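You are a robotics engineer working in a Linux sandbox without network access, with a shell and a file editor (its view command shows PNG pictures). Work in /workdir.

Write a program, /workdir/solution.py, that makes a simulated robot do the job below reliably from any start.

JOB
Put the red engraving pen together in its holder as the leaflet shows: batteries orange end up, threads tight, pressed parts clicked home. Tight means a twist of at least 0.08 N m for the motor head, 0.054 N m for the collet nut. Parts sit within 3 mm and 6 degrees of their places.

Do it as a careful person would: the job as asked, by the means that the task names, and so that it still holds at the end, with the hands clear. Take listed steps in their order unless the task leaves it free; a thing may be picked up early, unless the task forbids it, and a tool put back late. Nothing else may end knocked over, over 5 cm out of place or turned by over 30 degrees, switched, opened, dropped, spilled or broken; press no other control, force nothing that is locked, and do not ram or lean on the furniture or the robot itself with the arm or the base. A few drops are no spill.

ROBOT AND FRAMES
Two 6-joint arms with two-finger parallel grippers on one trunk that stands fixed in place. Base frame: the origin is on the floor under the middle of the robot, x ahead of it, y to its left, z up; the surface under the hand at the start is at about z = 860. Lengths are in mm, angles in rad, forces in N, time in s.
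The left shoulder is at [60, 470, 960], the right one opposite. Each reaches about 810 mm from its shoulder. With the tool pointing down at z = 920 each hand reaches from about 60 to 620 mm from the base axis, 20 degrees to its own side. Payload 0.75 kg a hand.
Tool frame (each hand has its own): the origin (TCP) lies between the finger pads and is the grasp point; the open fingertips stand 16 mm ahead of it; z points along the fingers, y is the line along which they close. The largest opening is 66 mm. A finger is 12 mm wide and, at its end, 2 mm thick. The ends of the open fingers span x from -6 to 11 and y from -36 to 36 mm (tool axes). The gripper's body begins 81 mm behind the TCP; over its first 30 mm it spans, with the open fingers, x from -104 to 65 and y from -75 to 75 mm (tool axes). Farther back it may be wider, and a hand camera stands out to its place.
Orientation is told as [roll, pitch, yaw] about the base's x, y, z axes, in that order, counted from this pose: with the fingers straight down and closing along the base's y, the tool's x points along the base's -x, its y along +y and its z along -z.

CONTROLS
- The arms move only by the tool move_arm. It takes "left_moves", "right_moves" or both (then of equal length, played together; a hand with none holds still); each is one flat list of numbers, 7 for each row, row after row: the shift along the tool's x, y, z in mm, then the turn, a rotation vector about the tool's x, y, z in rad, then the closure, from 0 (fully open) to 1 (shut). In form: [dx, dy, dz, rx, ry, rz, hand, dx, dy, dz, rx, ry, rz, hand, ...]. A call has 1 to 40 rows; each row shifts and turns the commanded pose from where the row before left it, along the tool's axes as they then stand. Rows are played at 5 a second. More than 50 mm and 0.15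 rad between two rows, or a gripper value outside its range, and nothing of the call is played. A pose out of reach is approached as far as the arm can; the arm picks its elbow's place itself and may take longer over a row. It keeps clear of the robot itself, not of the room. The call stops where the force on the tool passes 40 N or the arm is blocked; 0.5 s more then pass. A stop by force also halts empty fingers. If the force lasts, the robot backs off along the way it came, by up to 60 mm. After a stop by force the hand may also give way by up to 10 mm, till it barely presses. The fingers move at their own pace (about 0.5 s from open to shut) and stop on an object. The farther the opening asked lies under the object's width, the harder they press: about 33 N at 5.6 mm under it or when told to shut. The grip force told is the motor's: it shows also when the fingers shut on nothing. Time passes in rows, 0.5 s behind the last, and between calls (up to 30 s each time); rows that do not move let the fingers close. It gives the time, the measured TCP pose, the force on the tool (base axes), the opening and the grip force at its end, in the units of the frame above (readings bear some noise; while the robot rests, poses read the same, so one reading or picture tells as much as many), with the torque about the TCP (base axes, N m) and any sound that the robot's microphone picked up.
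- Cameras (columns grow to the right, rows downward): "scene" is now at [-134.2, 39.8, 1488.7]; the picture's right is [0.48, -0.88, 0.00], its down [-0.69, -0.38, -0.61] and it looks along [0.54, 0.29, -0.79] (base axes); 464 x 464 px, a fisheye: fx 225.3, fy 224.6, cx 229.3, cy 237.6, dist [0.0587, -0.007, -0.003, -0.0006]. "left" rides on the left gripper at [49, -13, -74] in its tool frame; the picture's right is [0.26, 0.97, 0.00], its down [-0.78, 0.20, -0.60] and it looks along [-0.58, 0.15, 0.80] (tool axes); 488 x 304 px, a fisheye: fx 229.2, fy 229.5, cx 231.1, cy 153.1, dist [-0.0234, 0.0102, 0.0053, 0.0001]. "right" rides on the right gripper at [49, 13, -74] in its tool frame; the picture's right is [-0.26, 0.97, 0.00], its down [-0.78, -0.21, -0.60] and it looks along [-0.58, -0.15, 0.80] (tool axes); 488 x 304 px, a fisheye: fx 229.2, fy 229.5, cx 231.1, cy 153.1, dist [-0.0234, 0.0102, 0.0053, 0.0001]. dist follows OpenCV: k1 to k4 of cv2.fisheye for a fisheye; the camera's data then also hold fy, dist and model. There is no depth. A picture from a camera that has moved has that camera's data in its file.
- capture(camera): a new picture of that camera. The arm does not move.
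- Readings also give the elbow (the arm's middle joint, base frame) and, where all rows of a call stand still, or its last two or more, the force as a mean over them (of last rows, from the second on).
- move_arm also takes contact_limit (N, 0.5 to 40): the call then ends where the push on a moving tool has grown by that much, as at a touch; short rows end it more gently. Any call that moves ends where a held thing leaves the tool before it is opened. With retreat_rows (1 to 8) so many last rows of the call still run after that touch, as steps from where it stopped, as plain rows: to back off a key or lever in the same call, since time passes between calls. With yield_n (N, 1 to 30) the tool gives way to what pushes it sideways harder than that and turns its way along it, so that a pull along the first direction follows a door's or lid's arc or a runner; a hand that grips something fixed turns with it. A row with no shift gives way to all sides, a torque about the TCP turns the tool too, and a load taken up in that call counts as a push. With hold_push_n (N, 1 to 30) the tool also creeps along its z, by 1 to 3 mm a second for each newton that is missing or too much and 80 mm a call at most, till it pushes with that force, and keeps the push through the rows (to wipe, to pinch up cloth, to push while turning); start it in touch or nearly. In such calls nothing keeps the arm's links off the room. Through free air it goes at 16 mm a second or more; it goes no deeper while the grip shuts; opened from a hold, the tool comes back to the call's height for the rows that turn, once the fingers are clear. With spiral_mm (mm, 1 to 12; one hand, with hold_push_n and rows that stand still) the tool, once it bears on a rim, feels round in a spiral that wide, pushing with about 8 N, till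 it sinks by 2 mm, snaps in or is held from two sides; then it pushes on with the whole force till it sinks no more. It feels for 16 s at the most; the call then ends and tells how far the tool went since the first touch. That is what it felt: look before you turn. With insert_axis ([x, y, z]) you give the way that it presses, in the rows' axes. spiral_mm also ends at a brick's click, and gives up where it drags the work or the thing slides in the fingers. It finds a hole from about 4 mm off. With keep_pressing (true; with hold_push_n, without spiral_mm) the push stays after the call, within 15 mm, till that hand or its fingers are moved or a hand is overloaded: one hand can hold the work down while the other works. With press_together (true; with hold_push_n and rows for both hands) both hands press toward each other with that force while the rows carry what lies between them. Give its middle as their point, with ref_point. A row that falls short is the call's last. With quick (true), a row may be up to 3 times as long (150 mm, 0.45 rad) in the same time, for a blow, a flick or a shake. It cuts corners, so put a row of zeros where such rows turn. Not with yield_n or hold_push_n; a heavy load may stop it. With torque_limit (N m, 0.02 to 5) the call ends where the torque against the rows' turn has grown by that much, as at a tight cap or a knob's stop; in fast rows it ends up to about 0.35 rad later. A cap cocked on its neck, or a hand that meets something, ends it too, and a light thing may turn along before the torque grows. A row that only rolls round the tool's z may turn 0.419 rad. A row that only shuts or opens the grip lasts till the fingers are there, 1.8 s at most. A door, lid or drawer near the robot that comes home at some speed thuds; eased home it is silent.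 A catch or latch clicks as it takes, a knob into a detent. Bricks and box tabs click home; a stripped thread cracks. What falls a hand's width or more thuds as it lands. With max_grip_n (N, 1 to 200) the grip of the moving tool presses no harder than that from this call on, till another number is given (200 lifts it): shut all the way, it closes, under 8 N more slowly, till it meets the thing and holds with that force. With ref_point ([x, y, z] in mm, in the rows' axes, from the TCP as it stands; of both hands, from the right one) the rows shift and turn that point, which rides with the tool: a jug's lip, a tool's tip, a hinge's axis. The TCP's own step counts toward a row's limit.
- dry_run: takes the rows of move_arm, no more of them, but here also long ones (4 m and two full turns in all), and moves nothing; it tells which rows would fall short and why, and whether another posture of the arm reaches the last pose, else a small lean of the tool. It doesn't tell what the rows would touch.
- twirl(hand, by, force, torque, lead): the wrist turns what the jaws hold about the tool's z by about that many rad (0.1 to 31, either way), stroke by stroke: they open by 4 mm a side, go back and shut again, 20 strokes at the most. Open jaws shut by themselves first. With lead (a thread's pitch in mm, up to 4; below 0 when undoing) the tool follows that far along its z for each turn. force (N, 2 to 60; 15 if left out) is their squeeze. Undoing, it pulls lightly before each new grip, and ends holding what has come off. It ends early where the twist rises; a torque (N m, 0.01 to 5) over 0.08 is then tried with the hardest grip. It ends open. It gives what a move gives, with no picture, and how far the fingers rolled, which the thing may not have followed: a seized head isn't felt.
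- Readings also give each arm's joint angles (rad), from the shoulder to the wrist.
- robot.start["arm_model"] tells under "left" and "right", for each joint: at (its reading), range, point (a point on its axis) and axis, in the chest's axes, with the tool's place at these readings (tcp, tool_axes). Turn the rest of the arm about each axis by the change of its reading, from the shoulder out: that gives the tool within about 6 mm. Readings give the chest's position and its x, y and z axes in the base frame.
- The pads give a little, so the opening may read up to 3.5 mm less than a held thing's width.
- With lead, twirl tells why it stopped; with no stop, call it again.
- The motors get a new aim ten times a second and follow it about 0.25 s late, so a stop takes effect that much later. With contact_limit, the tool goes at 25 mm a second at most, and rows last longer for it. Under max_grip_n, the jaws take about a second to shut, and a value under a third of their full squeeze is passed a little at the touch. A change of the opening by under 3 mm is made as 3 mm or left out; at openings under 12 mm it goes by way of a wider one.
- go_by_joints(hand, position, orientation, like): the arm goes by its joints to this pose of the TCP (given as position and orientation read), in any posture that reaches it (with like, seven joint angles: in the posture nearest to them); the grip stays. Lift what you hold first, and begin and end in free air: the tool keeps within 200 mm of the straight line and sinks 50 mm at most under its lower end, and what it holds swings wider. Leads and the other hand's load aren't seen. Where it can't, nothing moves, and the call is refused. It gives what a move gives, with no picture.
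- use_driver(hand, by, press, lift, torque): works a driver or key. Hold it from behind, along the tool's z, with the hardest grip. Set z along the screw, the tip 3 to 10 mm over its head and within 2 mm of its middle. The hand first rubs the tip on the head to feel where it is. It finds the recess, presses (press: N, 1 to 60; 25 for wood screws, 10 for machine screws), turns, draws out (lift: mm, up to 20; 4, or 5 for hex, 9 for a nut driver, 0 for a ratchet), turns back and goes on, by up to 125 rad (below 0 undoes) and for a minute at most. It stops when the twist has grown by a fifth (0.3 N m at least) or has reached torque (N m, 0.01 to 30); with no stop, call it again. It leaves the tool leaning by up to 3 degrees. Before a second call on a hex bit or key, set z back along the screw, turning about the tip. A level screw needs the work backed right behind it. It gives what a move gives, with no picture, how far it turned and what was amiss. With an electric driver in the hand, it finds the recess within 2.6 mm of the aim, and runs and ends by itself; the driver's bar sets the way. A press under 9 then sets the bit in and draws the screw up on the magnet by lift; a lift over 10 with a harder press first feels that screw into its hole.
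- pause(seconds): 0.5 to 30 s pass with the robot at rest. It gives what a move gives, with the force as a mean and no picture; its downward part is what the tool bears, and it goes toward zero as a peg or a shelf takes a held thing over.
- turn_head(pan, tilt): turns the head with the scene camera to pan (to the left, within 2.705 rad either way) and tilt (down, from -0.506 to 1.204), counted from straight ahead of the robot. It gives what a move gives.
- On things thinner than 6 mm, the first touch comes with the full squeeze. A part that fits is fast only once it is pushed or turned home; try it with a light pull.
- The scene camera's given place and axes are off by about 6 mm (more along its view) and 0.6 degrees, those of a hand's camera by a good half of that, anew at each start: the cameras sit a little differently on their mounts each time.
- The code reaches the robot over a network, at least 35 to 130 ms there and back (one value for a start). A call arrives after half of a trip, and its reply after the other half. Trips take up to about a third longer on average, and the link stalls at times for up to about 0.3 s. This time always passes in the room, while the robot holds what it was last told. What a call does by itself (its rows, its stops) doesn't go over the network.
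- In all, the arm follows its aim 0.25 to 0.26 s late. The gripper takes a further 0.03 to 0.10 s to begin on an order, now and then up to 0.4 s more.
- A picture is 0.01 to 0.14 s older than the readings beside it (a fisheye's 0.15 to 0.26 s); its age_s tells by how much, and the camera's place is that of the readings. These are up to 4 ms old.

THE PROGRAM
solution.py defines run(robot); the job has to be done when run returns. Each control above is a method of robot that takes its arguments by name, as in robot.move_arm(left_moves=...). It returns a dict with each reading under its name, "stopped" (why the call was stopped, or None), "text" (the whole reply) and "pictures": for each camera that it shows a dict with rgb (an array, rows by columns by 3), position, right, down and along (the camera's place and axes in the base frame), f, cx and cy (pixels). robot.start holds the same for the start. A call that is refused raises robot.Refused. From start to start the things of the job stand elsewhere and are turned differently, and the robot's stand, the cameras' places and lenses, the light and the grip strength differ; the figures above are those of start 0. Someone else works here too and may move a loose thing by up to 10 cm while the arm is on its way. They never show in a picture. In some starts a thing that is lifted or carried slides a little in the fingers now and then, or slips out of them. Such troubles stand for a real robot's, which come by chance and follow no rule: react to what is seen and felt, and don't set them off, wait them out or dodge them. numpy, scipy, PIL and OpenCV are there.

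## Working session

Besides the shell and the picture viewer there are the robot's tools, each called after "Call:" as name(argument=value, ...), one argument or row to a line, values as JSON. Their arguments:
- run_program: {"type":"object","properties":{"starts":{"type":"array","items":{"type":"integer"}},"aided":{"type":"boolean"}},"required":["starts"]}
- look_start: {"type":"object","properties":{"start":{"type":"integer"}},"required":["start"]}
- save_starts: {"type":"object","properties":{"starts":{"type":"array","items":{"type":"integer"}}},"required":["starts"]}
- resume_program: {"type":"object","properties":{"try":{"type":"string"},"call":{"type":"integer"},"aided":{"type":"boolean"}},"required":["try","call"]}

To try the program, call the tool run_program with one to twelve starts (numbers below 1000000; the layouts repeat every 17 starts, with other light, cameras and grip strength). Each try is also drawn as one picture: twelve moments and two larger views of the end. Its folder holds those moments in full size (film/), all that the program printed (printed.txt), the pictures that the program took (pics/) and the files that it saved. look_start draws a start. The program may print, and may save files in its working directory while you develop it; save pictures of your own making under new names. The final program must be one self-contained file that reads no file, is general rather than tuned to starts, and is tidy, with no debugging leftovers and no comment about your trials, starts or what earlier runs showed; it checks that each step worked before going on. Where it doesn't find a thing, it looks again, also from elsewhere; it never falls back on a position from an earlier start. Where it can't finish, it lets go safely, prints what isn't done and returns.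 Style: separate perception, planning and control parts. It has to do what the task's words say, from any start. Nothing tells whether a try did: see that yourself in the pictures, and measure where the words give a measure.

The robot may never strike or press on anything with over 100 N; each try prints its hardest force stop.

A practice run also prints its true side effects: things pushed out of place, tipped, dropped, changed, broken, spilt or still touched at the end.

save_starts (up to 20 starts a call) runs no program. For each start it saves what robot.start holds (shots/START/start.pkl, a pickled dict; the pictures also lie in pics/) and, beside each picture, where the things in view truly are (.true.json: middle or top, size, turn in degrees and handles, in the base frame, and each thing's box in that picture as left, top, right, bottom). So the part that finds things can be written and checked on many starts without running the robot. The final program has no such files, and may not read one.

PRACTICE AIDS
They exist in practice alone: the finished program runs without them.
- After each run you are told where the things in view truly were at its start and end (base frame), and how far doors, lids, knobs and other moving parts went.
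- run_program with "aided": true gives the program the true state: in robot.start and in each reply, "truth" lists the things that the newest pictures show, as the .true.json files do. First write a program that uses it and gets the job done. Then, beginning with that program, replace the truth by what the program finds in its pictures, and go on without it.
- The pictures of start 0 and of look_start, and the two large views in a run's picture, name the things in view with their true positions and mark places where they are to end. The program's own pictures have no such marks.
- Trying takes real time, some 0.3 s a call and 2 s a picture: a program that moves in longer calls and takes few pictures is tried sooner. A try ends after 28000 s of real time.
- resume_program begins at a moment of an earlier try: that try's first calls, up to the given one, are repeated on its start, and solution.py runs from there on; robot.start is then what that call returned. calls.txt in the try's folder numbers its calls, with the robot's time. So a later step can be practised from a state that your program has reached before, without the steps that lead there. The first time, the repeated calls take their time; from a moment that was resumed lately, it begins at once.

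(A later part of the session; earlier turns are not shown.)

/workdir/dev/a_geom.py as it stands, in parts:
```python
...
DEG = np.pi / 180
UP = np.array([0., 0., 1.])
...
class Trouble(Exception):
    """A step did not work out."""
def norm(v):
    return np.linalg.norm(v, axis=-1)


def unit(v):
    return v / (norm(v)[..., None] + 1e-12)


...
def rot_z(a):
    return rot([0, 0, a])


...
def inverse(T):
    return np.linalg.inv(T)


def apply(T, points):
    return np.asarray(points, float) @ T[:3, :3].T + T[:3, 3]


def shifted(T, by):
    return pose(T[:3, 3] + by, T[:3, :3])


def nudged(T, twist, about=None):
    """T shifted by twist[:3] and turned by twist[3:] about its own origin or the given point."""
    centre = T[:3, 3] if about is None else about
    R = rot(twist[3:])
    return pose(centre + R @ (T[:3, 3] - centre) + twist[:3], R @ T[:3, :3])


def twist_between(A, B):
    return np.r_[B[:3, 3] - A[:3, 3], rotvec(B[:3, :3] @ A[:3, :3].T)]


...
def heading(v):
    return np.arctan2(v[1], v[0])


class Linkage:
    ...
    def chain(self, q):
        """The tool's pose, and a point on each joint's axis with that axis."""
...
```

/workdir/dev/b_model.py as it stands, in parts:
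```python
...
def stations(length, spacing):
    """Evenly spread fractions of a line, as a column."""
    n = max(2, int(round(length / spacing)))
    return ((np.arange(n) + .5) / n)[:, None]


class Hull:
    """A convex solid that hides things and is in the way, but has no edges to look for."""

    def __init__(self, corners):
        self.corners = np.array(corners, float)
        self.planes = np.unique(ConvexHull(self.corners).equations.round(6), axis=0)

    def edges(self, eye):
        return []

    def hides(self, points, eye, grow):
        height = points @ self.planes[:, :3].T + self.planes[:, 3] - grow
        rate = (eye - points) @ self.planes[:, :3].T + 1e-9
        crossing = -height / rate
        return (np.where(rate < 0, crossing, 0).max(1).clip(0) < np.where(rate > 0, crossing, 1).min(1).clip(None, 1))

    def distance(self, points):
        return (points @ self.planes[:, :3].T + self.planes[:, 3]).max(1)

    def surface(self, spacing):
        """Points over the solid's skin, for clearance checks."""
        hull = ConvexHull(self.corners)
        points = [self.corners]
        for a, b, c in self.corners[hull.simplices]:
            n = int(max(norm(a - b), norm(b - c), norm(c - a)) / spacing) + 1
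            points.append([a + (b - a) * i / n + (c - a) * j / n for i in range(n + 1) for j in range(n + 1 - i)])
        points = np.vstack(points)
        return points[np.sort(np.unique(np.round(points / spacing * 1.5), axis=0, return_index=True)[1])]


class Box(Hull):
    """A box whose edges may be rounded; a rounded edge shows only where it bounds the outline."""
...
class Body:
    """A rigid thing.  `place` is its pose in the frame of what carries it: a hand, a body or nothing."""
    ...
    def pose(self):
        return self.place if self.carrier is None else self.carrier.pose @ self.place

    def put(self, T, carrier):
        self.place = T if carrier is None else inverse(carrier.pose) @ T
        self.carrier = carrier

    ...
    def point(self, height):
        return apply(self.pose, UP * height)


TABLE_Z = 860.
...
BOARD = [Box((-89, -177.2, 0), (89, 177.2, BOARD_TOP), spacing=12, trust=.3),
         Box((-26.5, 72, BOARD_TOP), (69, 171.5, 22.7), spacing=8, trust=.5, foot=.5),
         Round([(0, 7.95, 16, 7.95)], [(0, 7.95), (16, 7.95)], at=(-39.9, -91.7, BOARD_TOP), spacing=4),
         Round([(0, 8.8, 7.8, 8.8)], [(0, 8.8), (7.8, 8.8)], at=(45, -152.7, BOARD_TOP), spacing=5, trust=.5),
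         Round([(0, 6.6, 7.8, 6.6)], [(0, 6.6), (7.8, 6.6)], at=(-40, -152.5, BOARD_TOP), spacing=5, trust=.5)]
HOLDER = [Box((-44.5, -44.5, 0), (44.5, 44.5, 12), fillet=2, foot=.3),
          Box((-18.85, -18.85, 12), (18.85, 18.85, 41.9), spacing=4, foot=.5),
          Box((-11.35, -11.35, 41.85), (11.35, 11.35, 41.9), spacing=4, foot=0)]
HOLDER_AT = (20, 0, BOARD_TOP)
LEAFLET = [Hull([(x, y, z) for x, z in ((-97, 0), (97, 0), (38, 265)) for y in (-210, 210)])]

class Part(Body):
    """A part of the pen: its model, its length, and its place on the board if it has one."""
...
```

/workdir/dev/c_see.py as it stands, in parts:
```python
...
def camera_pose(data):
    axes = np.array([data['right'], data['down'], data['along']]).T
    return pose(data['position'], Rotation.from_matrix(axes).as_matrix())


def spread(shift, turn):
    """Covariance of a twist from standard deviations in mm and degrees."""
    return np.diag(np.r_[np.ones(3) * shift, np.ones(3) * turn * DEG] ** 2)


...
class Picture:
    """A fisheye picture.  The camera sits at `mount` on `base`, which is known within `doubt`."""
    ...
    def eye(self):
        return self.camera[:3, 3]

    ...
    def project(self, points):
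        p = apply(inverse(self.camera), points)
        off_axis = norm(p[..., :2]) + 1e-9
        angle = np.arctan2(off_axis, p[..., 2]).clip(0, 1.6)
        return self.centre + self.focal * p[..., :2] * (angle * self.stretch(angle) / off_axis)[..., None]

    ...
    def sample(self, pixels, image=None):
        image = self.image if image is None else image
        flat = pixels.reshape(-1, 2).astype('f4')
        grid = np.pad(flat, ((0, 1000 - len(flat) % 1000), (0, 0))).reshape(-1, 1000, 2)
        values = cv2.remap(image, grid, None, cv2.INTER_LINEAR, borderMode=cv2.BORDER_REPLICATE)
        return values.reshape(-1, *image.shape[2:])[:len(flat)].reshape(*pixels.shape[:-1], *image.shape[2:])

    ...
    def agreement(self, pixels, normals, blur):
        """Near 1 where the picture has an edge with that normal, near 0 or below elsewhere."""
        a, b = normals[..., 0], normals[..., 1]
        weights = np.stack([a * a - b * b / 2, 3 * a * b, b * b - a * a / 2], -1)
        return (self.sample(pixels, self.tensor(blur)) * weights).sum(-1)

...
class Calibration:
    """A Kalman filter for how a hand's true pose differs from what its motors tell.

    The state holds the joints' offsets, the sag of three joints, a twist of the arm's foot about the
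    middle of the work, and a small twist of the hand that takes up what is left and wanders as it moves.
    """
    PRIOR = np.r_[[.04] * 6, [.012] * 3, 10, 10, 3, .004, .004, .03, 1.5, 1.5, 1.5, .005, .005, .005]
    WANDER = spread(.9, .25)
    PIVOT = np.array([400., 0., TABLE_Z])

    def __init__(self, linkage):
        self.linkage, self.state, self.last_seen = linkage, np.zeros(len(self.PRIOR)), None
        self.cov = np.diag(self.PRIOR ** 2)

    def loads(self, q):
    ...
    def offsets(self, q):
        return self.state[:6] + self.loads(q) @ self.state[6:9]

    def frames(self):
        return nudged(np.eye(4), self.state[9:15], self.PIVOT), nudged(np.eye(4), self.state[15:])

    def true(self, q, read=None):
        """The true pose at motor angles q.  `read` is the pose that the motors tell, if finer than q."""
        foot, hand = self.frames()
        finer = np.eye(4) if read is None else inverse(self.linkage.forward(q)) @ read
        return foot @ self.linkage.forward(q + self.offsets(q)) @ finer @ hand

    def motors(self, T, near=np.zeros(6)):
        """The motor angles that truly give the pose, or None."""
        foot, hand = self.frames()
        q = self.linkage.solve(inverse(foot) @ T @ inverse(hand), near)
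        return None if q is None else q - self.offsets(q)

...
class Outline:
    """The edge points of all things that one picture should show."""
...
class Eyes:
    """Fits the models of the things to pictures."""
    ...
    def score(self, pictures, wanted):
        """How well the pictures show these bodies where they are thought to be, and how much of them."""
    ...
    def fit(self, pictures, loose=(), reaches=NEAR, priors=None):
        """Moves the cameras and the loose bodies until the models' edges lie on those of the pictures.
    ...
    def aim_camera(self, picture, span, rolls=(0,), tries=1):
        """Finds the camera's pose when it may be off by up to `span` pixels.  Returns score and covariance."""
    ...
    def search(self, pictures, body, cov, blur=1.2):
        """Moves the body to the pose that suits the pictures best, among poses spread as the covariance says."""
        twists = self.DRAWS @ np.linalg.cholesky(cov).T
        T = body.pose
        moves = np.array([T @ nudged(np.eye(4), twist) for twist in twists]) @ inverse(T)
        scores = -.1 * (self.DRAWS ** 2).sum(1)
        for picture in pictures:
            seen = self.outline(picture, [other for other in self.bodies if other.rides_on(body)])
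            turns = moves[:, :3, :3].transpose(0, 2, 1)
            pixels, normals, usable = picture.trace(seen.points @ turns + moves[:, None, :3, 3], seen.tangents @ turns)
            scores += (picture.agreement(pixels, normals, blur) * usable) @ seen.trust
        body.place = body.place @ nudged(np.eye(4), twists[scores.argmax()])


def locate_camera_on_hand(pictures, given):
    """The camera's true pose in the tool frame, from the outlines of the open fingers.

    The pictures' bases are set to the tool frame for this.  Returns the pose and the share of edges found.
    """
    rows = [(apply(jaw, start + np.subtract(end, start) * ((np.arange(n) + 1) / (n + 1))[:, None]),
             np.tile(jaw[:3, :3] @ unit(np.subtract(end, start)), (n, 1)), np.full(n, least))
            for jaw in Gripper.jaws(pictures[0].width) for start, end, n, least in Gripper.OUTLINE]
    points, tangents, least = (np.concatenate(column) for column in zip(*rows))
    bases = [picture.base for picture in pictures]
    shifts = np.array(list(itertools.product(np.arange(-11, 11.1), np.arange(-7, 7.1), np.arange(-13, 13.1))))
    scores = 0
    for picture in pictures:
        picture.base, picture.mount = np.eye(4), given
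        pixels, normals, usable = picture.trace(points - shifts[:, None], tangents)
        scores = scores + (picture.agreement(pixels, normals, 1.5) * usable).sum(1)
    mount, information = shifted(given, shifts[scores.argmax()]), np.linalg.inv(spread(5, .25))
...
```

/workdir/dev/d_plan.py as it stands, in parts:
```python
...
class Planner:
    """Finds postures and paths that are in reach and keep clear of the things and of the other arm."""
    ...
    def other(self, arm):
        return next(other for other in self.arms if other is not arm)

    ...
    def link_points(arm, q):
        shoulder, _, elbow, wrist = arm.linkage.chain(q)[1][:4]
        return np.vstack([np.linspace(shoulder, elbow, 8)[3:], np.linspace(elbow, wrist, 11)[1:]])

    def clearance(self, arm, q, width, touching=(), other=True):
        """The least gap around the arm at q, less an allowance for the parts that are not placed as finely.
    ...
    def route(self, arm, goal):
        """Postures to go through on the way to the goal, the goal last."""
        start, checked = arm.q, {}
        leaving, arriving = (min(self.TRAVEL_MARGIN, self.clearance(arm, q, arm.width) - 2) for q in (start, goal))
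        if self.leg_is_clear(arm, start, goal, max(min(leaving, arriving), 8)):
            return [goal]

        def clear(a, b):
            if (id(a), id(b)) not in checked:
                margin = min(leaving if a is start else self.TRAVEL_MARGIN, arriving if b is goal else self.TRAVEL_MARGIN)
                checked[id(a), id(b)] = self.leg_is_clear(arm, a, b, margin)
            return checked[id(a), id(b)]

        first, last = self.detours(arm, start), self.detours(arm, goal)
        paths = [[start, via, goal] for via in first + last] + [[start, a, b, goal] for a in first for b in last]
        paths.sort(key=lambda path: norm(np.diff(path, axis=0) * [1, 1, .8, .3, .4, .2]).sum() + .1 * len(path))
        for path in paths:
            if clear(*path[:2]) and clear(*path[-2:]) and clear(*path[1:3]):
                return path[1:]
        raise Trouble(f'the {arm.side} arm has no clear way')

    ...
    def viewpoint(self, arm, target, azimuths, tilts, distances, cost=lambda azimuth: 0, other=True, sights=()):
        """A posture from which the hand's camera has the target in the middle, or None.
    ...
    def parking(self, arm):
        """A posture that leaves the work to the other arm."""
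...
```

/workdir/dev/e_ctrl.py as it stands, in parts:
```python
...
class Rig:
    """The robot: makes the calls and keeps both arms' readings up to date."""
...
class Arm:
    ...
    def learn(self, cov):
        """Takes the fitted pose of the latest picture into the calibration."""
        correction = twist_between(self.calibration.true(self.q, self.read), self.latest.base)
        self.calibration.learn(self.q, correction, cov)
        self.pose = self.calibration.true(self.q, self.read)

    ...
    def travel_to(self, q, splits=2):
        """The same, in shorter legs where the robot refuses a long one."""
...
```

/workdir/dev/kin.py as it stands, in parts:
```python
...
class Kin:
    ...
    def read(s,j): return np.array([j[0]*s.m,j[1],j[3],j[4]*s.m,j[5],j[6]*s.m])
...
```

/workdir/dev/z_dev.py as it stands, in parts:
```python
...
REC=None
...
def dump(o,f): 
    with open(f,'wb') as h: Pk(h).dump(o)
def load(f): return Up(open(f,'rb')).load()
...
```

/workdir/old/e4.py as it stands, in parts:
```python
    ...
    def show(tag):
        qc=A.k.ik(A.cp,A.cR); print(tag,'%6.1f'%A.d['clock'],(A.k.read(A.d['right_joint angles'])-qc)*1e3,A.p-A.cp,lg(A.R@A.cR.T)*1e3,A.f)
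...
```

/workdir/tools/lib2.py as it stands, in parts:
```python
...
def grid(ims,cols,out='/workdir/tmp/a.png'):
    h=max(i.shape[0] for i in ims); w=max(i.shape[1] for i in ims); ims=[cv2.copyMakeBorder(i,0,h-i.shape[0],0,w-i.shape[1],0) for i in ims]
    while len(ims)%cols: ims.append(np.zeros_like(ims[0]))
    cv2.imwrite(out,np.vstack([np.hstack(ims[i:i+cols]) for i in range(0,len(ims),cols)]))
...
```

```bash
cd /workdir && cat tools/lib2.py tools/v.py tools/crop.py tools/lg.py pr; ls tools runs
```

```text
import sys,pickle,json,glob,time,os
for f in ('a_geom','b_model','c_see','d_plan','e_ctrl','f_job','z_dev'):
    if os.path.exists(f'/workdir/dev/{f}.py'): exec(compile(open(f'/workdir/dev/{f}.py').read(),f,'exec'))
def grid(ims,cols,out='/workdir/tmp/a.png'):
    h=max(i.shape[0] for i in ims); w=max(i.shape[1] for i in ims); ims=[cv2.copyMakeBorder(i,0,h-i.shape[0],0,w-i.shape[1],0) for i in ims]
    while len(ims)%cols: ims.append(np.zeros_like(ims[0]))
    cv2.imwrite(out,np.vstack([np.hstack(ims[i:i+cols]) for i in range(0,len(ims),cols)]))
def rundir(n): return glob.glob('/workdir/runs/%03d_*'%int(n))[0]
def view(run,call):
    f=glob.glob(rundir(run)+'/v%04d_*.pkl'%int(call))[-1]; b,a,p=load(f); return Eyes(b,a),[revive(x) for x in p],f.split('/')[-1][:-4]
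COL=[(200,0,0),(0,0,220),(0,150,0),(0,140,255),(160,0,160),(120,120,0),(0,0,0)]
def plot(curves,title='',w=310,h=300):
    im=np.full((h,w,3),255,'u1'); X=np.concatenate([c[0] for c in curves]); Y=np.concatenate([c[1] for c in curves])
    x0,x1,y0,y1=X.min(),X.max()+1e-9,Y.min(),Y.max()+1e-9
    fx=lambda x:(30+(x-x0)/(x1-x0)*(w-38)); fy=lambda y:(h-18-(y-y0)/(y1-y0)*(h-36))
    for lo,hi,ax in ((x0,x1,0),(y0,y1,1)):
        st=10**np.floor(np.log10((hi-lo)/2.5)); st*=1 if (hi-lo)/st<8 else 2 if (hi-lo)/st<16 else 5
        for v in np.arange(np.ceil(lo/st),hi/st)*st:
            if ax==0: cv2.line(im,(int(fx(v)),15),(int(fx(v)),h-15),(220,)*3); cv2.putText(im,'%g'%round(v,4),(int(fx(v))-8,h-3),0,.35,(0,0,0))
            else: cv2.line(im,(28,int(fy(v))),(w,int(fy(v))),(220,)*3); cv2.putText(im,'%g'%round(v,4),(0,int(fy(v))+3),0,.35,(0,0,0))
    for (x,y),c in zip(curves,COL):
        P=np.c_[fx(np.array(x)),fy(np.array(y))].round().astype(int); cv2.polylines(im,[P],False,c,1,cv2.LINE_AA)
        for p in P: cv2.circle(im,tuple(p.tolist()),2,c,-1)
    cv2.putText(im,title,(35,11),0,.4,(0,0,0)); return im
# v.py run call... [z=zoom] [raw] : overlays (z: crop about the middle)
exec(open('/workdir/tools/lib2.py').read())
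z=[float(a[2:]) for a in sys.argv if a.startswith('z=')]; raw='raw' in sys.argv; ims=[]
for c in [a for a in sys.argv[2:] if a.isdigit()]:
    e,ps,name=view(sys.argv[1],c)
    for p in ps:
        sc=z[0] if z else 1.3
        im=overlay(e,p,sc) if not raw else np.ascontiguousarray(cv2.resize(p.rgb[::-1,::-1,::-1],None,fx=sc,fy=sc,interpolation=cv2.INTER_CUBIC))
        if z and sc>2: cx,cy=int((487-p.centre[0])*sc),int((303-p.centre[1]+22)*sc); im=im[max(0,cy-300):cy+300,cx-240:cx+240].copy()
        cv2.putText(im,name+' '+(p.arm.side[0] if p.arm else ''),(3,14),0,.5,(255,255,0),1); ims.append(im)
grid(ims,min(len(ims),1950//ims[0].shape[1]))
# crop.py run name h scale side call... : raw+overlay crops about a body's point
exec(open('/workdir/tools/lib2.py').read())
run,name,h,sc,side=sys.argv[1],sys.argv[2],float(sys.argv[3]),float(sys.argv[4]),sys.argv[5]; top=[];bot=[]
W=int(os.environ.get('W',160)); Hh=int(os.environ.get('H',230))
for c in sys.argv[6:]:
    e,ps,nm=view(run,c); b=[x for x in e.bodies if x.name.startswith(name)][0]
    for p in ps:
        if p.arm.side[0] not in side: continue
        u=p.project(b.point(h)); cx,cy=int((487-u[0])*sc),int((303-u[1])*sc)
        for im,l in ((np.ascontiguousarray(cv2.resize(p.rgb[::-1,::-1,::-1],None,fx=sc,fy=sc,interpolation=cv2.INTER_CUBIC)),top),(overlay(e,p,sc),bot)):
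            im=cv2.copyMakeBorder(im,Hh,Hh,W,W,0)[max(cy,0):cy+2*Hh,max(cx,0):cx+2*W].copy(); cv2.putText(im,nm[1:]+' '+p.arm.side[0],(3,14),0,.5,(255,255,0),1); l.append(im)
grid(top+bot,len(top))
# lg.py run side from to
import sys,pickle,glob,numpy as np
np.set_printoptions(precision=2,suppress=True,linewidth=220)
log=pickle.load(open(glob.glob('/workdir/runs/%03d_*'%int(sys.argv[1]))[0]+'/log.pkl','rb')); s={'l':'left','r':'right'}[sys.argv[2]]
for n,name,kw,d in log:
    if int(sys.argv[3])<=n<=int(sys.argv[4]) and s+'_position' in d:
        m=np.array(kw.get(s+'_moves',[0]*7)).reshape(-1,7)
        print(n,name[:5],len(m),m[:,:3].sum(0),np.round(m[:,3:6].sum(0)*1e3).astype(int),'|',np.array(d[s+'_position']),np.round(np.array(d[s+'_orientation'])*1e3).astype(int),np.round(np.delete(d[s+'_joint angles'],2)*1e3).astype(int),np.array(d[s+'_contact_force']),d[s+'_grip_width'])
#!/bin/sh
cat /workdir/runs/$(printf %03d $1)_*/printed.txt | tr -s ' ' | cut -c1-${2:-200}
runs:
002_start0
003_start0
004_start13
005_start13
006_start13
007_start13
008_start13
009_start13
010_start13
011_start13
012_start13
013_start13
014_start13
015_start13
016_start13
017_start13
018_start12
018_start14
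019_start13
020_start13
021_start13
022_start13
023_start13
024_start13
025_start13
026_start13
027_start13
028_start13
029_start13
030_start13
031_start13
032_start13
033_start13
034_start13
035_start13
036_start13
037_start13
038_start13
039_start13

tools:
ba.py
cq.py
crop.py
em.py
fing.py
fing2.py
jan.py
jan2.py
lg.py
lib.py
lib2.py
mont.py
ov1.py
ov2.py
rect.py
side.py
starts.py
stiff.py
v.py
```

```bash
cd /workdir && ls shots/0 shots/0/pics && python -c "
import json
d=json.load(open('shots/8/pics/000_scene.true.json'))
print(type(d))
for t in (d if isinstance(d,list) else d['things'] if 'things' in d else d): print(t)
"; cat tools/starts.py; cat tools/lib.py | head -40
```

```text
shots/0:
pics
start.pkl

shots/0/pics:
000_left.json
000_left.png
000_left.true.json
000_right.json
000_right.png
000_right.true.json
000_scene.json
000_scene.png
000_scene.true.json
<class 'dict'>
{'name': 'battery barrel', 'centre': [483.0, 34.0, 917.0], 'size': [22.0, 22.0, 96.0], 'yaw': -90.0, 'tilt': 0, 'foot_top_z': [869.0, 965.0], 'box': [200, 202, 207, 220]}
{'name': 'battery', 'centre': [483.0, 89.0, 891.0], 'size': [10.0, 10.0, 44.0], 'yaw': -90.0, 'tilt': 0, 'foot_top_z': [869.0, 913.0]}
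{'name': 'battery', 'centre': [428.0, 89.0, 891.0], 'size': [10.0, 10.0, 44.0], 'yaw': -90.0, 'tilt': 0, 'foot_top_z': [869.0, 913.0]}
{'name': 'rubber grip sleeve', 'centre': [403.0, -260.0, 873.0], 'size': [26.0, 26.0, 28.0], 'yaw': 178.0, 'tilt': 90, 'foot_top_z': [855.0, 890.0], 'box': [278, 227, 287, 234]}
{'name': 'motor head', 'centre': [480.0, -152.0, 902.0], 'size': [23.0, 23.0, 66.0], 'yaw': -90.0, 'tilt': 0, 'foot_top_z': [869.0, 935.0], 'box': [248, 206, 255, 220]}
{'name': 'nose ring', 'centre': [375.0, -5.0, 873.0], 'size': [26.0, 24.0, 9.0], 'yaw': -90.0, 'tilt': 0, 'foot_top_z': [869.0, 878.0]}
{'name': 'collet nut', 'centre': [371.0, 52.0, 877.0], 'size': [14.0, 14.0, 16.0], 'yaw': -90.0, 'tilt': 0, 'foot_top_z': [869.0, 884.0]}
{'name': 'clear guard cap', 'centre': [325.0, -193.0, 874.0], 'size': [20.0, 20.0, 46.0], 'yaw': -140.0, 'tilt': 77, 'foot_top_z': [857.0, 891.0], 'box': [266, 241, 272, 255]}
{'name': 'pen parts board', 'centre': [435.0, -60.0, 872.0], 'size': [356.0, 180.0, 25.0], 'yaw': -90.0, 'tilt': 0, 'foot_top_z': [860.0, 885.0], 'box': [181, 211, 280, 251]}
{'name': 'assembly holder', 'centre': [455.0, -60.0, 890.0], 'size': [90.0, 90.0, 42.0], 'yaw': -90.0, 'tilt': 0, 'foot_top_z': [869.0, 911.0], 'box': [217, 213, 242, 234]}
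{'name': 'engraving pen leaflet', 'centre': [448.0, -496.0, 993.0], 'size': [420.0, 193.0, 265.0], 'yaw': -90.0, 'tilt': 0, 'foot_top_z': [860.0, 1125.0], 'box': [278, 153, 393, 242]}
{'name': 'polishing cloth', 'centre': [435.0, 246.0, 861.0], 'corners': [[533.0, 340.0, 862.0], [336.0, 353.0, 861.0], [325.0, 159.0, 861.0], [522.0, 146.0, 862.0]], 'top_z': 864.0, 'own_corners': [[336.0, 353.0, 861.0], [325.0, 159.0, 861.0], [522.0, 146.0, 862.0], [533.0, 340.0, 862.0]], 'lies_open': 1.0, 'box': [120, 216, 179, 258]}
{'name': 'heart stencil', 'centre': [630.0, -235.0, 860.0], 'size': [100.0, 100.0, 0.0], 'yaw': -94.0, 'tilt': 0, 'foot_top_z': [860.0, 860.0], 'box': [253, 189, 277, 203]}
{'name': 'star stencil', 'centre': [635.0, -370.0, 860.0], 'size': [100.0, 100.0, 0.0], 'yaw': -87.0, 'tilt': 0, 'foot_top_z': [860.0, 860.0]}
{'name': 'diamond stencil', 'centre': [635.0, -100.0, 860.0], 'size': [100.0, 100.0, 0.0], 'yaw': -88.0, 'tilt': 0, 'foot_top_z': [860.0, 860.0], 'box': [223, 189, 248, 204]}
{'name': 'leaf stencil', 'centre': [630.0, 35.0, 860.0], 'size': [100.0, 100.0, 0.0], 'yaw': -92.0, 'tilt': 0, 'foot_top_z': [860.0, 860.0]}
import json,glob,pickle,numpy as np
for s in range(17):
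    T={}
    L=[]
    for c in ['scene','left','right']:
        for t in json.load(open(f'shots/{s}/pics/000_{c}.true.json'))['things']:
            if 'size' not in t: key=(t['name'],); 
            else: key=(t['name'],tuple(t['centre']))
            if key not in T: T[key]=t
    d=pickle.load(open(f'shots/{s}/start.pkl','rb'))
    print('== ',s,d['left_position'],d['right_position'],d['head pan, tilt'],d['chest position'])
    for k,t in sorted(T.items()):
        print('   ',t['name'],t['centre'],t.get('size'),t.get('yaw'),t.get('tilt'),t.get('foot_top_z'))
import sys,pickle,json,glob
for f in ('kin','vis'): exec(open(f'/workdir/dev/{f}.py').read())
np.set_printoptions(precision=2,suppress=True,linewidth=200)
def shots(run):
    L=pickle.load(open(f'/workdir/runs/{run}/log.pkl','rb')); out=[]; last=None
    for i,(n,kw,d,note) in enumerate(L):
        if 'right_position' in d: last=d
        for side,c in d.get('pictures',{}).items(): out.append(dict(i=i,side=side,c=c,d=last,note=note))
    return out
```

```bash
cd /workdir && cat > tmp/m1.py <<'E'
exec(open('/workdir/tools/lib2.py').read())
ims=[]
for s in (0,3,5,8,9,11,13,15):
    st=pickle.load(open(f'shots/{s}/start.pkl','rb')); im=np.ascontiguousarray(st['pictures']['scene']['rgb'][:,:,::-1]); cv2.putText(im,str(s)+' '+str(st['head pan, tilt']),(5,15),0,.5,(255,255,0)); ims.append(im)
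grid(ims,4)
E
python tmp/m1.py
```

```text
(no output)
```

View /workdir/tmp/a.png

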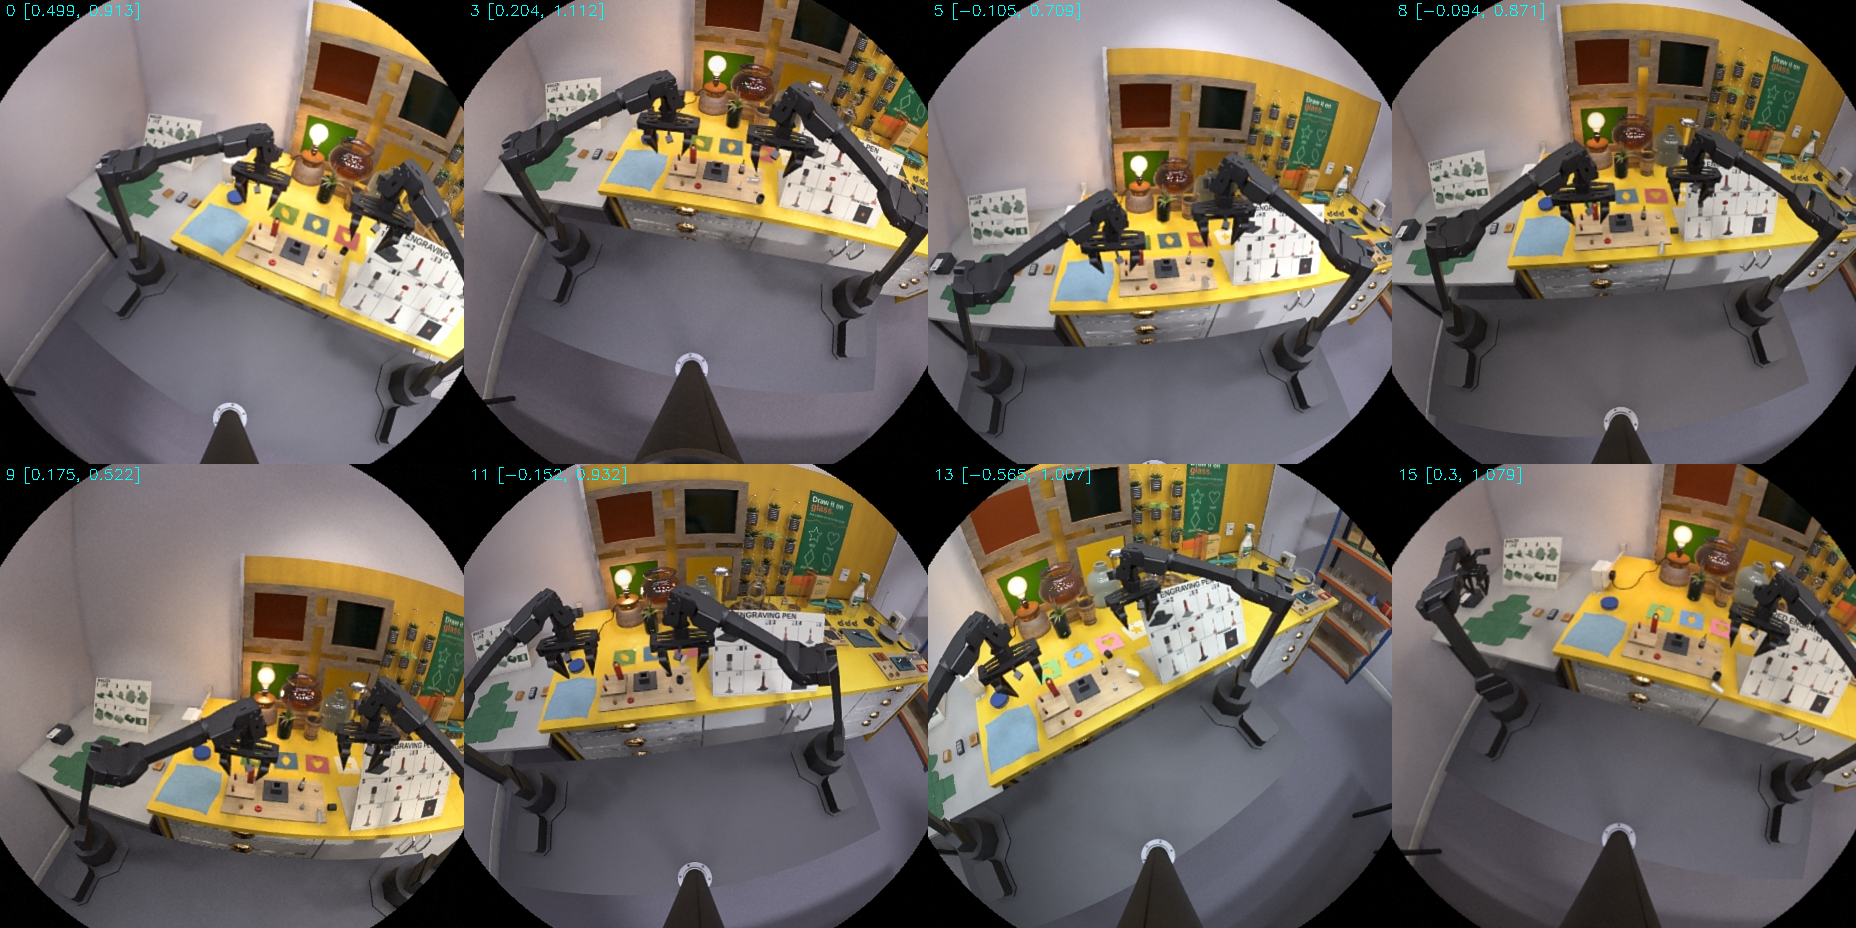

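```bash
cd /workdir && mkdir -p old/ctx5 && cp dev/*.py old/ctx5/ && mkdir -p old/x && mv dev/x[0-9]*.py old/x/ && python - <<'E'
import re
p='dev/b_model.py'; s=open(p).read()
s=s.replace('''    """A convex solid that hides things and is in the way, but has no edges to look for."""

    def __init__(self, corners):
        self.corners = np.array(corners, float)
        self.planes = np.unique(ConvexHull(self.corners).equations.round(6), axis=0)

    def edges(self, eye):
        return []
''','''    """A convex solid that hides things and is in the way.  `lines` pair the corners whose edges show."""

    def __init__(self, corners, lines=()):
        self.corners, self.lines = np.array(corners, float), lines
        self.planes = np.unique(ConvexHull(self.corners).equations.round(6), axis=0)

    def edges(self, eye):
        lines = [(self.corners[i], self.corners[j] - self.corners[i]) for i, j in self.lines]
        return [(start + line * stations(norm(line), 15), unit(line) + 0 * stations(norm(line), 15), 1.)
                for start, line in lines]
''')
s=s.replace('''LEAFLET = [Hull([(x, y, z) for x, z in ((-97, 0), (97, 0), (38, 265)) for y in (-210, 210)])]''',
'''LEAFLET = [Hull([(x, y, z) for x, z in ((-97, 0), (38, 265), (97, 0)) for y in (-210, 210)],
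                [(0, 1), (0, 2), (1, 3), (2, 3), (1, 5)])]''')
open(p,'w').write(s)
p='dev/c_see.py'; s=open(p).read()
s=s.replace('''        body.place = body.place @ nudged(np.eye(4), twists[scores.argmax()])
''','''        body.place = body.place @ nudged(np.eye(4), twists[scores.argmax()])

    def scan(self, pictures, body, attitudes, spots, cell, blur=1.2):
        """Scores the body in each attitude at each spot.  Returns the best score and pose of each cell of spots."""
        riders = [body] + [other for other in self.bodies if other.carrier is body and not isinstance(other, Part)]
        cells, found = np.unique(np.floor(spots / cell), axis=0, return_inverse=True)[1].ravel(), []
        for here in (spots[cells == k] for k in np.unique(cells)):
            middle, options = here.mean(0), []
            shifts = [picture.project(here) - picture.project(middle) for picture in pictures]
            for attitude in attitudes:
                body.put(shifted(attitude, middle), None)
                outlines = [Outline(picture, riders, ()) for picture in pictures]
                scores = sum(picture.agreement(seen.pixels + shift[:, None], seen.normals, blur) @ seen.trust
                             for picture, seen, shift in zip(pictures, outlines, shifts))
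                scores = scores / (sum(seen.trust.sum() for seen in outlines) + 5)
                options.append((scores.max(), shifted(attitude, here[scores.argmax()])))
            found.append(max(options, key=lambda option: option[0]))
        return sorted(found, key=lambda option: -option[0])
''')
open(p,'w').write(s)
E
cat > tmp/t1.py <<'E'
exec(open('/workdir/tools/lib2.py').read())
def level_grid(xs,ys,z): return np.array([(x,y,z) for x in xs for y in ys],float)
ims=[]
for s in range(17):
    st=pickle.load(open(f'shots/{s}/start.pkl','rb')); d=st['pictures']['scene']; p=Picture(d,camera_pose(d),np.eye(4),spread(.01,.001))
    T={t['name']:t for t in json.load(open(f'shots/{s}/pics/000_scene.true.json'))['things']}
    board=Body('board',BOARD); holder=Body('holder',HOLDER,pose(HOLDER_AT),board); E=Eyes([board,holder],[])
    t0=time.time()
    spots=level_grid(np.arange(200,650,4),np.arange(-350,351,4),TABLE_Z)
    a=np.arange(12)*np.pi/6; ring=np.c_[np.cos(a),np.sin(a),0*a]
    lum=lambda r:p.sample(p.project(spots[:,None]+ring*r+UP*20)).max(-1)
    dark=np.median(lum(28),1)/np.median(lum(72),1)
    keep=spots[dark<.6]
    att=[pose(R=rot_z(y*DEG))@inverse(pose(np.array(HOLDER_AT)*[1,1,0])) for y in range(-180,180,5)]
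    f=E.scan([p],board,att,keep,80,1.)
    out=[]
    for sc,P in f[:3]:
        board.place=P; E.fit([p],[(board,spread((10,10,.01),(.01,.01,5)))],(2,1.5,1.5)); out.append((E.score([p],None)[0],sc,board.place))
    out.sort(key=lambda o:-o[0]); board.place=out[0][2]
    tb=T.get('pen parts board',{}).get('centre',[0,0])
    print(s,len(keep),'%.1fs'%(time.time()-t0),[(round(o[0],2),round(o[1],2)) for o in out],board.place[:2,3]-tb[:2],'%.1f'%(heading(board.place[:,0])/DEG),end=' | ')
    t0=time.time(); leaf=Body('leaflet',LEAFLET)
    spots=level_grid(np.arange(200,650,5),np.arange(-800,801,5),TABLE_Z)
    face=np.array([(-97+135*u,y,265*u) for u in (.15,.4,.65,.85) for y in (-170,-85,0,85,170)])
    c=p.sample(p.project(spots[:,None]+face)); white=((c.min(-1)>.7*c.max(-1))&(c.max(-1)>.75*np.median(p.sample(p.project(apply(board.pose,level_grid((-70,-50),range(-150,50,20),9)))).max(-1)))).mean(1)
    keep=spots[white>.7*white.max()]
    f=E.scan([p],leaf,[pose(R=rot_z(y*DEG)) for y in np.arange(-30,31,2.5)],keep,80,1.)
    E2=Eyes([leaf],[]); out=[]
    for sc,P in f[:3]:
        leaf.place=P; E2.fit([p],[(leaf,spread((10,10,.01),(.01,.01,5)))],(2,1.5,1.5)); out.append((E2.score([p],None)[0],sc,leaf.place))
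    out.sort(key=lambda o:-o[0]); leaf.place=out[0][2]; tl=T.get('engraving pen leaflet',{'centre':[0,0],'yaw':0})
    print(len(keep),'%.2f %.1fs'%(white.max(),time.time()-t0),[(round(o[0],2),round(o[1],2)) for o in out],leaf.place[:2,3]-tl['centre'][:2],'%.1f'%(heading(leaf.place[:,0])/DEG-tl['yaw']-90))
E
python tmp/t1.py 2>&1 | sed 's/np.float64//g'
```

```text
0 1616 8.9s [((0.38), (0.42)), ((0.19), (0.27)), ((0.17), (0.3))] [-14.6   7. ] 0.1 | 887 0.95 0.5s [((0.46), (0.46)), ((0.29), (0.35)), ((0.24), (0.39))] [-0.74 16.7 ] 0.7
1 1817 8.6s [((0.41), (0.38)), ((0.25), (0.26)), ((0.16), (0.24))] [-5.73  0.33] -0.3 | 1069 0.85 0.6s [((0.39), (0.37)), ((0.26), (0.31)), ((0.16), (0.26))] [-0.39  4.07] 0.7
2 1942 9.6s [((0.46), (0.44)), ((0.24), (0.27)), ((0.18), (0.28))] [ 4.53 -4.92] 0.4 | 792 0.80 0.6s [((0.34), (0.33)), ((0.28), (0.26)), ((0.16), (0.3))] [10.45 -5.94] -0.3
3 1414 9.3s [((0.35), (0.39)), ((0.2), (0.28)), ((0.17), (0.29))] [-26.05   8.55] 0.2 | 1092 0.80 0.8s [((0.33), (0.35)), ((0.23), (0.3)), ((0.14), (0.27))] [-17.1   11.63] -0.5
4 1232 7.5s [((0.42), (0.39)), ((0.23), (0.27)), ((0.17), (0.29))] [7.81 2.82] 0.3 | 783 0.95 0.4s [((0.32), (0.39)), ((0.2), (0.32)), ((0.19), (0.27))] [11.67 -3.17] 0.1
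5 1520 8.4s [((0.44), (0.4)), ((0.27), (0.29)), ((0.19), (0.3))] [-13.27  11.62] -0.5 | 1751 0.85 0.7s [((0.38), (0.39)), ((0.27), (0.28)), ((0.23), (0.29))] [-9.12 13.71] 0.6
6 1171 6.4s [((0.43), (0.42)), ((0.23), (0.27)), ((0.13), (0.24))] [2.56 2.24] -0.0 | 2710 1.00 0.6s [((0.29), (0.39)), ((0.28), (0.3)), ((0.25), (0.35))] [-1.84 10.23] 3.0
7 1742 9.4s [((0.45), (0.39)), ((0.21), (0.23)), ((0.16), (0.23))] [ 6.1  -5.29] 0.4 | 1472 0.85 0.7s [((0.31), (0.3)), ((0.18), (0.28)), ((0.12), (0.29))] [12.5 -7.5] 0.3
8 1241 7.3s [((0.42), (0.39)), ((0.23), (0.28)), ((0.2), (0.27))] [13.35  0.35] -0.1 | 1119 0.85 0.7s [((0.38), (0.36)), ((0.3), (0.31)), ((0.16), (0.23))] [17.91  2.5 ] 0.7
9 1308 7.7s [((0.44), (0.39)), ((0.26), (0.31)), ((0.19), (0.27))] [-0.27  2.43] -0.4 | 1188 0.90 0.5s [((0.48), (0.43)), ((0.27), (0.3)), ((0.25), (0.29))] [-0.32  1.2 ] -0.0
10 1988 9.5s [((0.47), (0.42)), ((0.16), (0.24)), ((0.15), (0.24))] [4.92 7.26] 0.5 | 1215 0.80 0.7s [((0.4), (0.39)), ((0.3), (0.31)), ((0.22), (0.28))] [13.42  8.61] 0.5
11 1343 8.4s [((0.41), (0.4)), ((0.4), (0.35)), ((0.17), (0.25))] [-10.34  -7.72] -0.3 | 1730 0.75 0.9s [((0.38), (0.42)), ((0.32), (0.31)), ((0.25), (0.31))] [-0.17 -3.29] 1.2
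12 1468 7.9s [((0.42), (0.4)), ((0.27), (0.29)), ((0.26), (0.28))] [0.13 1.58] -0.0 | 1363 0.75 0.7s [((0.34), (0.39)), ((0.25), (0.31)), ((0.17), (0.29))] [9.94 6.56] 1.2
13 1049 5.8s [((0.47), (0.45)), ((0.24), (0.28)), ((0.08), (0.22))] [ 9.08 -1.07] 0.4 | 1034 0.95 0.6s [((0.43), (0.38)), ((0.33), (0.36)), ((0.29), (0.33))] [14.71 -4.04] -0.1
14 1608 9.0s [((0.44), (0.39)), ((0.44), (0.38)), ((0.21), (0.26))] [-7.94  7.92] 0.2 | 1494 0.80 0.7s [((0.44), (0.4)), ((0.32), (0.31)), ((0.26), (0.29))] [-1.99  7.93] 0.3
15 552 4.7s [((0.38), (0.38)), ((0.35), (0.31)), ((0.12), (0.23))] [7.43 4.96] -0.1 | 3519 0.90 1.1s [((0.38), (0.38)), ((0.22), (0.33)), ((0.13), (0.29))] [ 6.97 -1.22] -1.4
16 2204 11.6s [((0.39), (0.37)), ((0.39), (0.39)), ((0.18), (0.28))] [-7.07  3.08] -0.3 | 1082 0.85 0.7s [((0.42), (0.38)), ((0.31), (0.36)), ((0.17), (0.29))] [0.45 8.5 ] 0.7
```

```bash
cd /workdir && python - <<'E'
p='dev/d_plan.py'; s=open(p).read()
s=s.replace('''        shoulder, _, elbow, wrist = arm.linkage.chain(q)[1][:4]
''','''        shoulder, _, elbow, wrist = arm.calibration.joints(q)[:4]
''')
s=s.replace('''        leaving, arriving = (min(self.TRAVEL_MARGIN, self.clearance(arm, q, arm.width) - 2) for q in (start, goal))
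''','''        leaving, arriving = (min(self.TRAVEL_MARGIN, self.clearance(arm, q, arm.width) - 2) for q in (start, goal))
        if arriving < 0:
            raise Trouble(f'the {arm.side} arm has no room where it is to go')
''')
open(p,'w').write(s)
p='dev/c_see.py'; s=open(p).read()
s=s.replace('''    def motors(self, T, near=np.zeros(6)):
        """The motor angles that truly''','''    def joints(self, q):
        """Where the joints truly are."""
        return apply(self.frames()[0], self.linkage.chain(q + self.offsets(q))[1])

    def motors(self, T, near=np.zeros(6)):
        """The motor angles that truly''')
s=s.replace("[.012] * 3, 10, 10, 3,","[.012] * 3, 13, 10, 3,")
s+='''
def level_grid(centre, half_x, half_y, pitch):
    """Spots on a level rectangle."""
    x, y = np.meshgrid(np.arange(-half_x, half_x + .1, pitch), np.arange(-half_y, half_y + .1, pitch))
    return np.c_[x.ravel(), y.ravel(), 0 * x.ravel()] + centre


def settle_on_table(picture, bodies, candidates):
    """Fits the first of the bodies from each candidate pose and leaves it at the best.  Returns the score there."""
    eyes, results = Eyes(bodies, []), [(0., bodies[0].place)]
    for _, bodies[0].place in candidates[:5]:
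        eyes.fit([picture], [(bodies[0], spread((10, 10, .01), (.01, .01, 5)))], (2, 1.5, 1.5))
        results.append((eyes.score([picture], None)[0], bodies[0].place))
    score, bodies[0].place = max(results, key=lambda result: result[0])
    return score


def find_board(picture, board, holder):
    """Finds the parts board in a picture from the head, by its edges around the dark holder."""
    spots = level_grid((430, 0, TABLE_Z), 230, 350, 4)
    ring = np.array([rot_z(a)[:, 0] for a in np.arange(12) * np.pi / 6])
    inner, outer = (picture.sample(picture.project(spots[:, None] + ring * r + UP * 20)).max(-1) for r in (28, 72))
    spots = spots[np.median(inner, 1) < .6 * np.quantile(outer, .3, axis=1)]
    attitudes = [pose(R=rot_z(yaw * DEG)) @ pose(-holder.place[:3, 3] * [1, 1, 0]) for yaw in range(-180, 180, 5)]
    candidates = Eyes([board, holder], []).scan([picture], board, attitudes, spots, 80, 1.)
    return settle_on_table(picture, [board, holder], candidates)


def find_leaflet(picture, leaflet):
    """Finds the leaflet, which faces the robot, by its edges around its white sheet."""
    spots = level_grid((430, 0, TABLE_Z), 230, 800, 5)
    foot, top = LEAFLET[0].corners[[0, 2]] * [1, 0, 1]
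    sheet = np.vstack([level_grid(point, 0, 170, 85) for point in np.linspace(foot, top, 6)[1:-1]])
    colours = picture.sample(picture.project(spots[:, None] + sheet))
    white = ((colours.min(-1) > .7 * colours.max(-1)) & (colours.max(-1) > .75 * np.quantile(picture.image, .9))).mean(1)
    attitudes = [pose(R=rot_z(yaw * DEG)) for yaw in np.arange(-30, 31, 2.5)]
    candidates = Eyes([leaflet], []).scan([picture], leaflet, attitudes, spots[white >= .7 * white.max()], 50, 1.)
    return settle_on_table(picture, [leaflet], candidates)

'''
s=s.replace("for here in (spots[cells == k] for k in np.unique(cells)):","for here in (spots[cells == k] for k in set(cells)):")
open(p,'w').write(s)
E
cat > tmp/t1.py <<'E'
exec(open('/workdir/tools/lib2.py').read())
for s in range(17):
    st=pickle.load(open(f'shots/{s}/start.pkl','rb')); d=st['pictures']['scene']; p=Picture(d,camera_pose(d),np.eye(4),spread(.01,.001))
    T={t['name']:t for t in json.load(open(f'shots/{s}/pics/000_scene.true.json'))['things']}
    board=Body('board',BOARD); holder=Body('holder',HOLDER,pose(HOLDER_AT),board); leaf=Body('leaflet',LEAFLET)
    t0=time.time(); a=find_board(p,board,holder); t1=time.time(); b=find_leaflet(p,leaf)
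    tb=T.get('pen parts board',{}).get('centre',[0,0]);tl=T.get('engraving pen leaflet',{'centre':[0,0],'yaw':0}); e=board.place[:2,3]-tb[:2]
    print(s,'%.1fs %.1fs %.2f %.2f'%(t1-t0,time.time()-t1,a,b),e,'%.1f'%(heading(board.place[:,0])/DEG),leaf.place[:2,3]-tl['centre'][:2]-e,'%.1f'%(heading(leaf.place[:,0])/DEG-tl['yaw']-90))
E
python tmp/t1.py 2>&1 | sed 's/np.float64//g'
```

```text
0 6.5s 1.2s 0.38 0.46 [-14.6   7. ] 0.1 [13.86  9.7 ] 0.7
1 6.0s 0.6s 0.41 0.33 [-5.73  0.33] -0.3 [3.41 6.31] 1.8
2 4.9s 0.6s 0.46 0.34 [ 4.53 -4.92] 0.4 [ 6.38 -0.49] 0.2
3 5.9s 1.4s 0.35 0.36 [-26.05   8.55] 0.2 [9.91 5.47] 0.1
4 5.2s 0.8s 0.42 0.40 [7.81 2.82] 0.3 [ 3.36 -2.35] -0.4
5 4.3s 1.0s 0.44 0.38 [-13.27  11.62] -0.5 [4.15 2.09] 0.6
6 4.0s 1.4s 0.43 0.38 [2.56 2.24] -0.0 [ 0.96 -4.53] -1.8
7 6.5s 1.1s 0.45 0.31 [ 6.1  -5.29] 0.4 [ 6.39 -2.21] 0.3
8 4.1s 0.9s 0.42 0.38 [13.35  0.35] -0.1 [3.96 1.86] 1.2
9 4.8s 1.3s 0.44 0.48 [-0.27  2.43] -0.4 [-0.05 -1.23] -0.0
10 6.0s 1.3s 0.47 0.40 [4.92 7.26] 0.5 [8.5  1.35] 0.5
11 4.6s 1.2s 0.41 0.38 [-10.34  -7.72] -0.3 [10.17  4.43] 1.2
12 5.0s 1.0s 0.42 0.35 [0.13 1.58] -0.0 [10.49  5.65] 2.1
13 4.1s 1.3s 0.47 0.43 [ 9.08 -1.07] 0.4 [ 5.63 -2.97] -0.1
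14 4.3s 1.0s 0.44 0.45 [-7.94  7.92] 0.2 [5.91 0.67] 0.4
15 2.7s 1.8s 0.38 0.38 [7.43 4.96] -0.1 [-0.46 -6.18] -1.4
16 5.3s 1.2s 0.39 0.42 [-7.07  3.08] -0.3 [7.51 5.42] 0.7
```

```bash
cd /workdir && cat > dev/f_job.py <<'E'
# ======================================================================================================
# The job
# ======================================================================================================

class Job:
    def __init__(self, robot):
        self.rig = Rig(robot)
        self.arms = self.rig.arms
        self.board = Body('board', BOARD)
        self.holder = Body('holder', HOLDER, pose(HOLDER_AT), self.board)
        self.leaflet, self.backdrop = Body('leaflet', LEAFLET), Body('things behind the board', BACKDROP)
        self.parts = {name: Part(name) for name in Part.KINDS}
        self.bodies, self.obstacles = [self.board, self.holder], [self.leaflet, self.backdrop]
        for part in self.parts.values():
            if part.home:
                part.place, part.carrier = pose(part.home), self.board
                self.bodies.append(part)
        self.eyes, self.planner = Eyes(self.bodies, self.arms), Planner(self.bodies, self.obstacles, self.arms)

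    def travel(self, arm, goal):
        for q in self.planner.route(arm, goal):
            arm.travel_to(q)

    def park(self, arm):
        self.travel(arm, self.planner.parking(arm))

    def find_workplace(self):
        data = self.rig.robot.start['pictures']['scene']
        picture = Picture(data, camera_pose(data), np.eye(4), spread(.01, .001))
        print(find_board(picture, self.board, self.holder), find_leaflet(picture, self.leaflet))
        self.backdrop.place = pose(self.board.place[:3, 3])
        return picture

    def calibrate(self, arm):
        target = self.holder.point(20)
        toward, pictures = heading(target - arm.linkage.shoulder), []
        for i, (turn, tilts, distances) in enumerate([(0, (15, 25), (260, 300)), (-35, (30, 40), (220, 260)), (35, (25, 35), (220, 260))]):
            q = self.planner.viewpoint(arm, target, toward + (turn + np.array([0, -10, 10, -20, 20])) * DEG, tilts, distances, lambda a: abs(a - toward - turn * DEG))
            self.travel(arm, q)
            picture = arm.picture()
            if i == 0:
                arm.mount, found = locate_camera_on_hand([picture], arm.given_mount)
                print('mount', twist_between(arm.given_mount, arm.mount), found)
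            b = picture.base
            score, cov = self.eyes.aim_camera(picture, 54 if i == 0 else 18, (-6, -3, 0, 3, 6) if i == 0 else (-2, 0, 2), 2)
            arm.learn(cov)
            print('cal', REC.n, arm.side, '%.2f' % score, twist_between(b, picture.base) * [1, 1, 1, 57, 57, 57])
            pictures.append(picture)
        return pictures

E
python - <<'E'
p='/workdir/dev/b_model.py'; s=open(p).read()
s=s.replace('''                [(0, 1), (0, 2), (1, 3), (2, 3), (1, 5)])]
''','''                [(0, 1), (0, 2), (1, 3), (2, 3), (1, 5)])]
BACKDROP = [Box((250, -900, 0), (600, 600, 450), trust=0)]
''')
open(p,'w').write(s)
E
cat > dev/x30.py <<'E'
def main(robot):
    J=Job(robot); L,R=J.arms; P=J.planner
    sc=J.find_workplace(); print(J.board.place[:3,3],J.leaflet.place[:3,3])
    J.park(R); pics=J.calibrate(L); J.park(L); pics+=J.calibrate(R)
    for a in (R,L):
        tgt=apply(J.board.pose,(0,-160,15)); toward=heading(tgt-a.linkage.shoulder)
        for turns,tilts,d in (((0,10,-10,20,-20),(10,20,30,45),(230,260)),((-35,-25,-45,-15),(25,35,45),(200,230))):
            q=P.viewpoint(a,tgt,toward+np.array(turns)*DEG,tilts,d,lambda x:abs(x-toward-turns[0]*DEG))
            if q is None: print('no view',a.side); continue
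            J.travel(a,q); p=a.picture(); b=p.base; score,cov=J.eyes.aim_camera(p,16,(-2,0,2),1); a.learn(cov); pics.append(p)
            print('view',REC.n,a.side,'%.2f'%score,twist_between(b,p.base)*[1,1,1,57,57,57])
        if a is R: J.park(R)
    dump((J,pics,sc),'survey.pkl'); print('clock',REC.clock)
E
./mk x30
```

```text
(no output)
```

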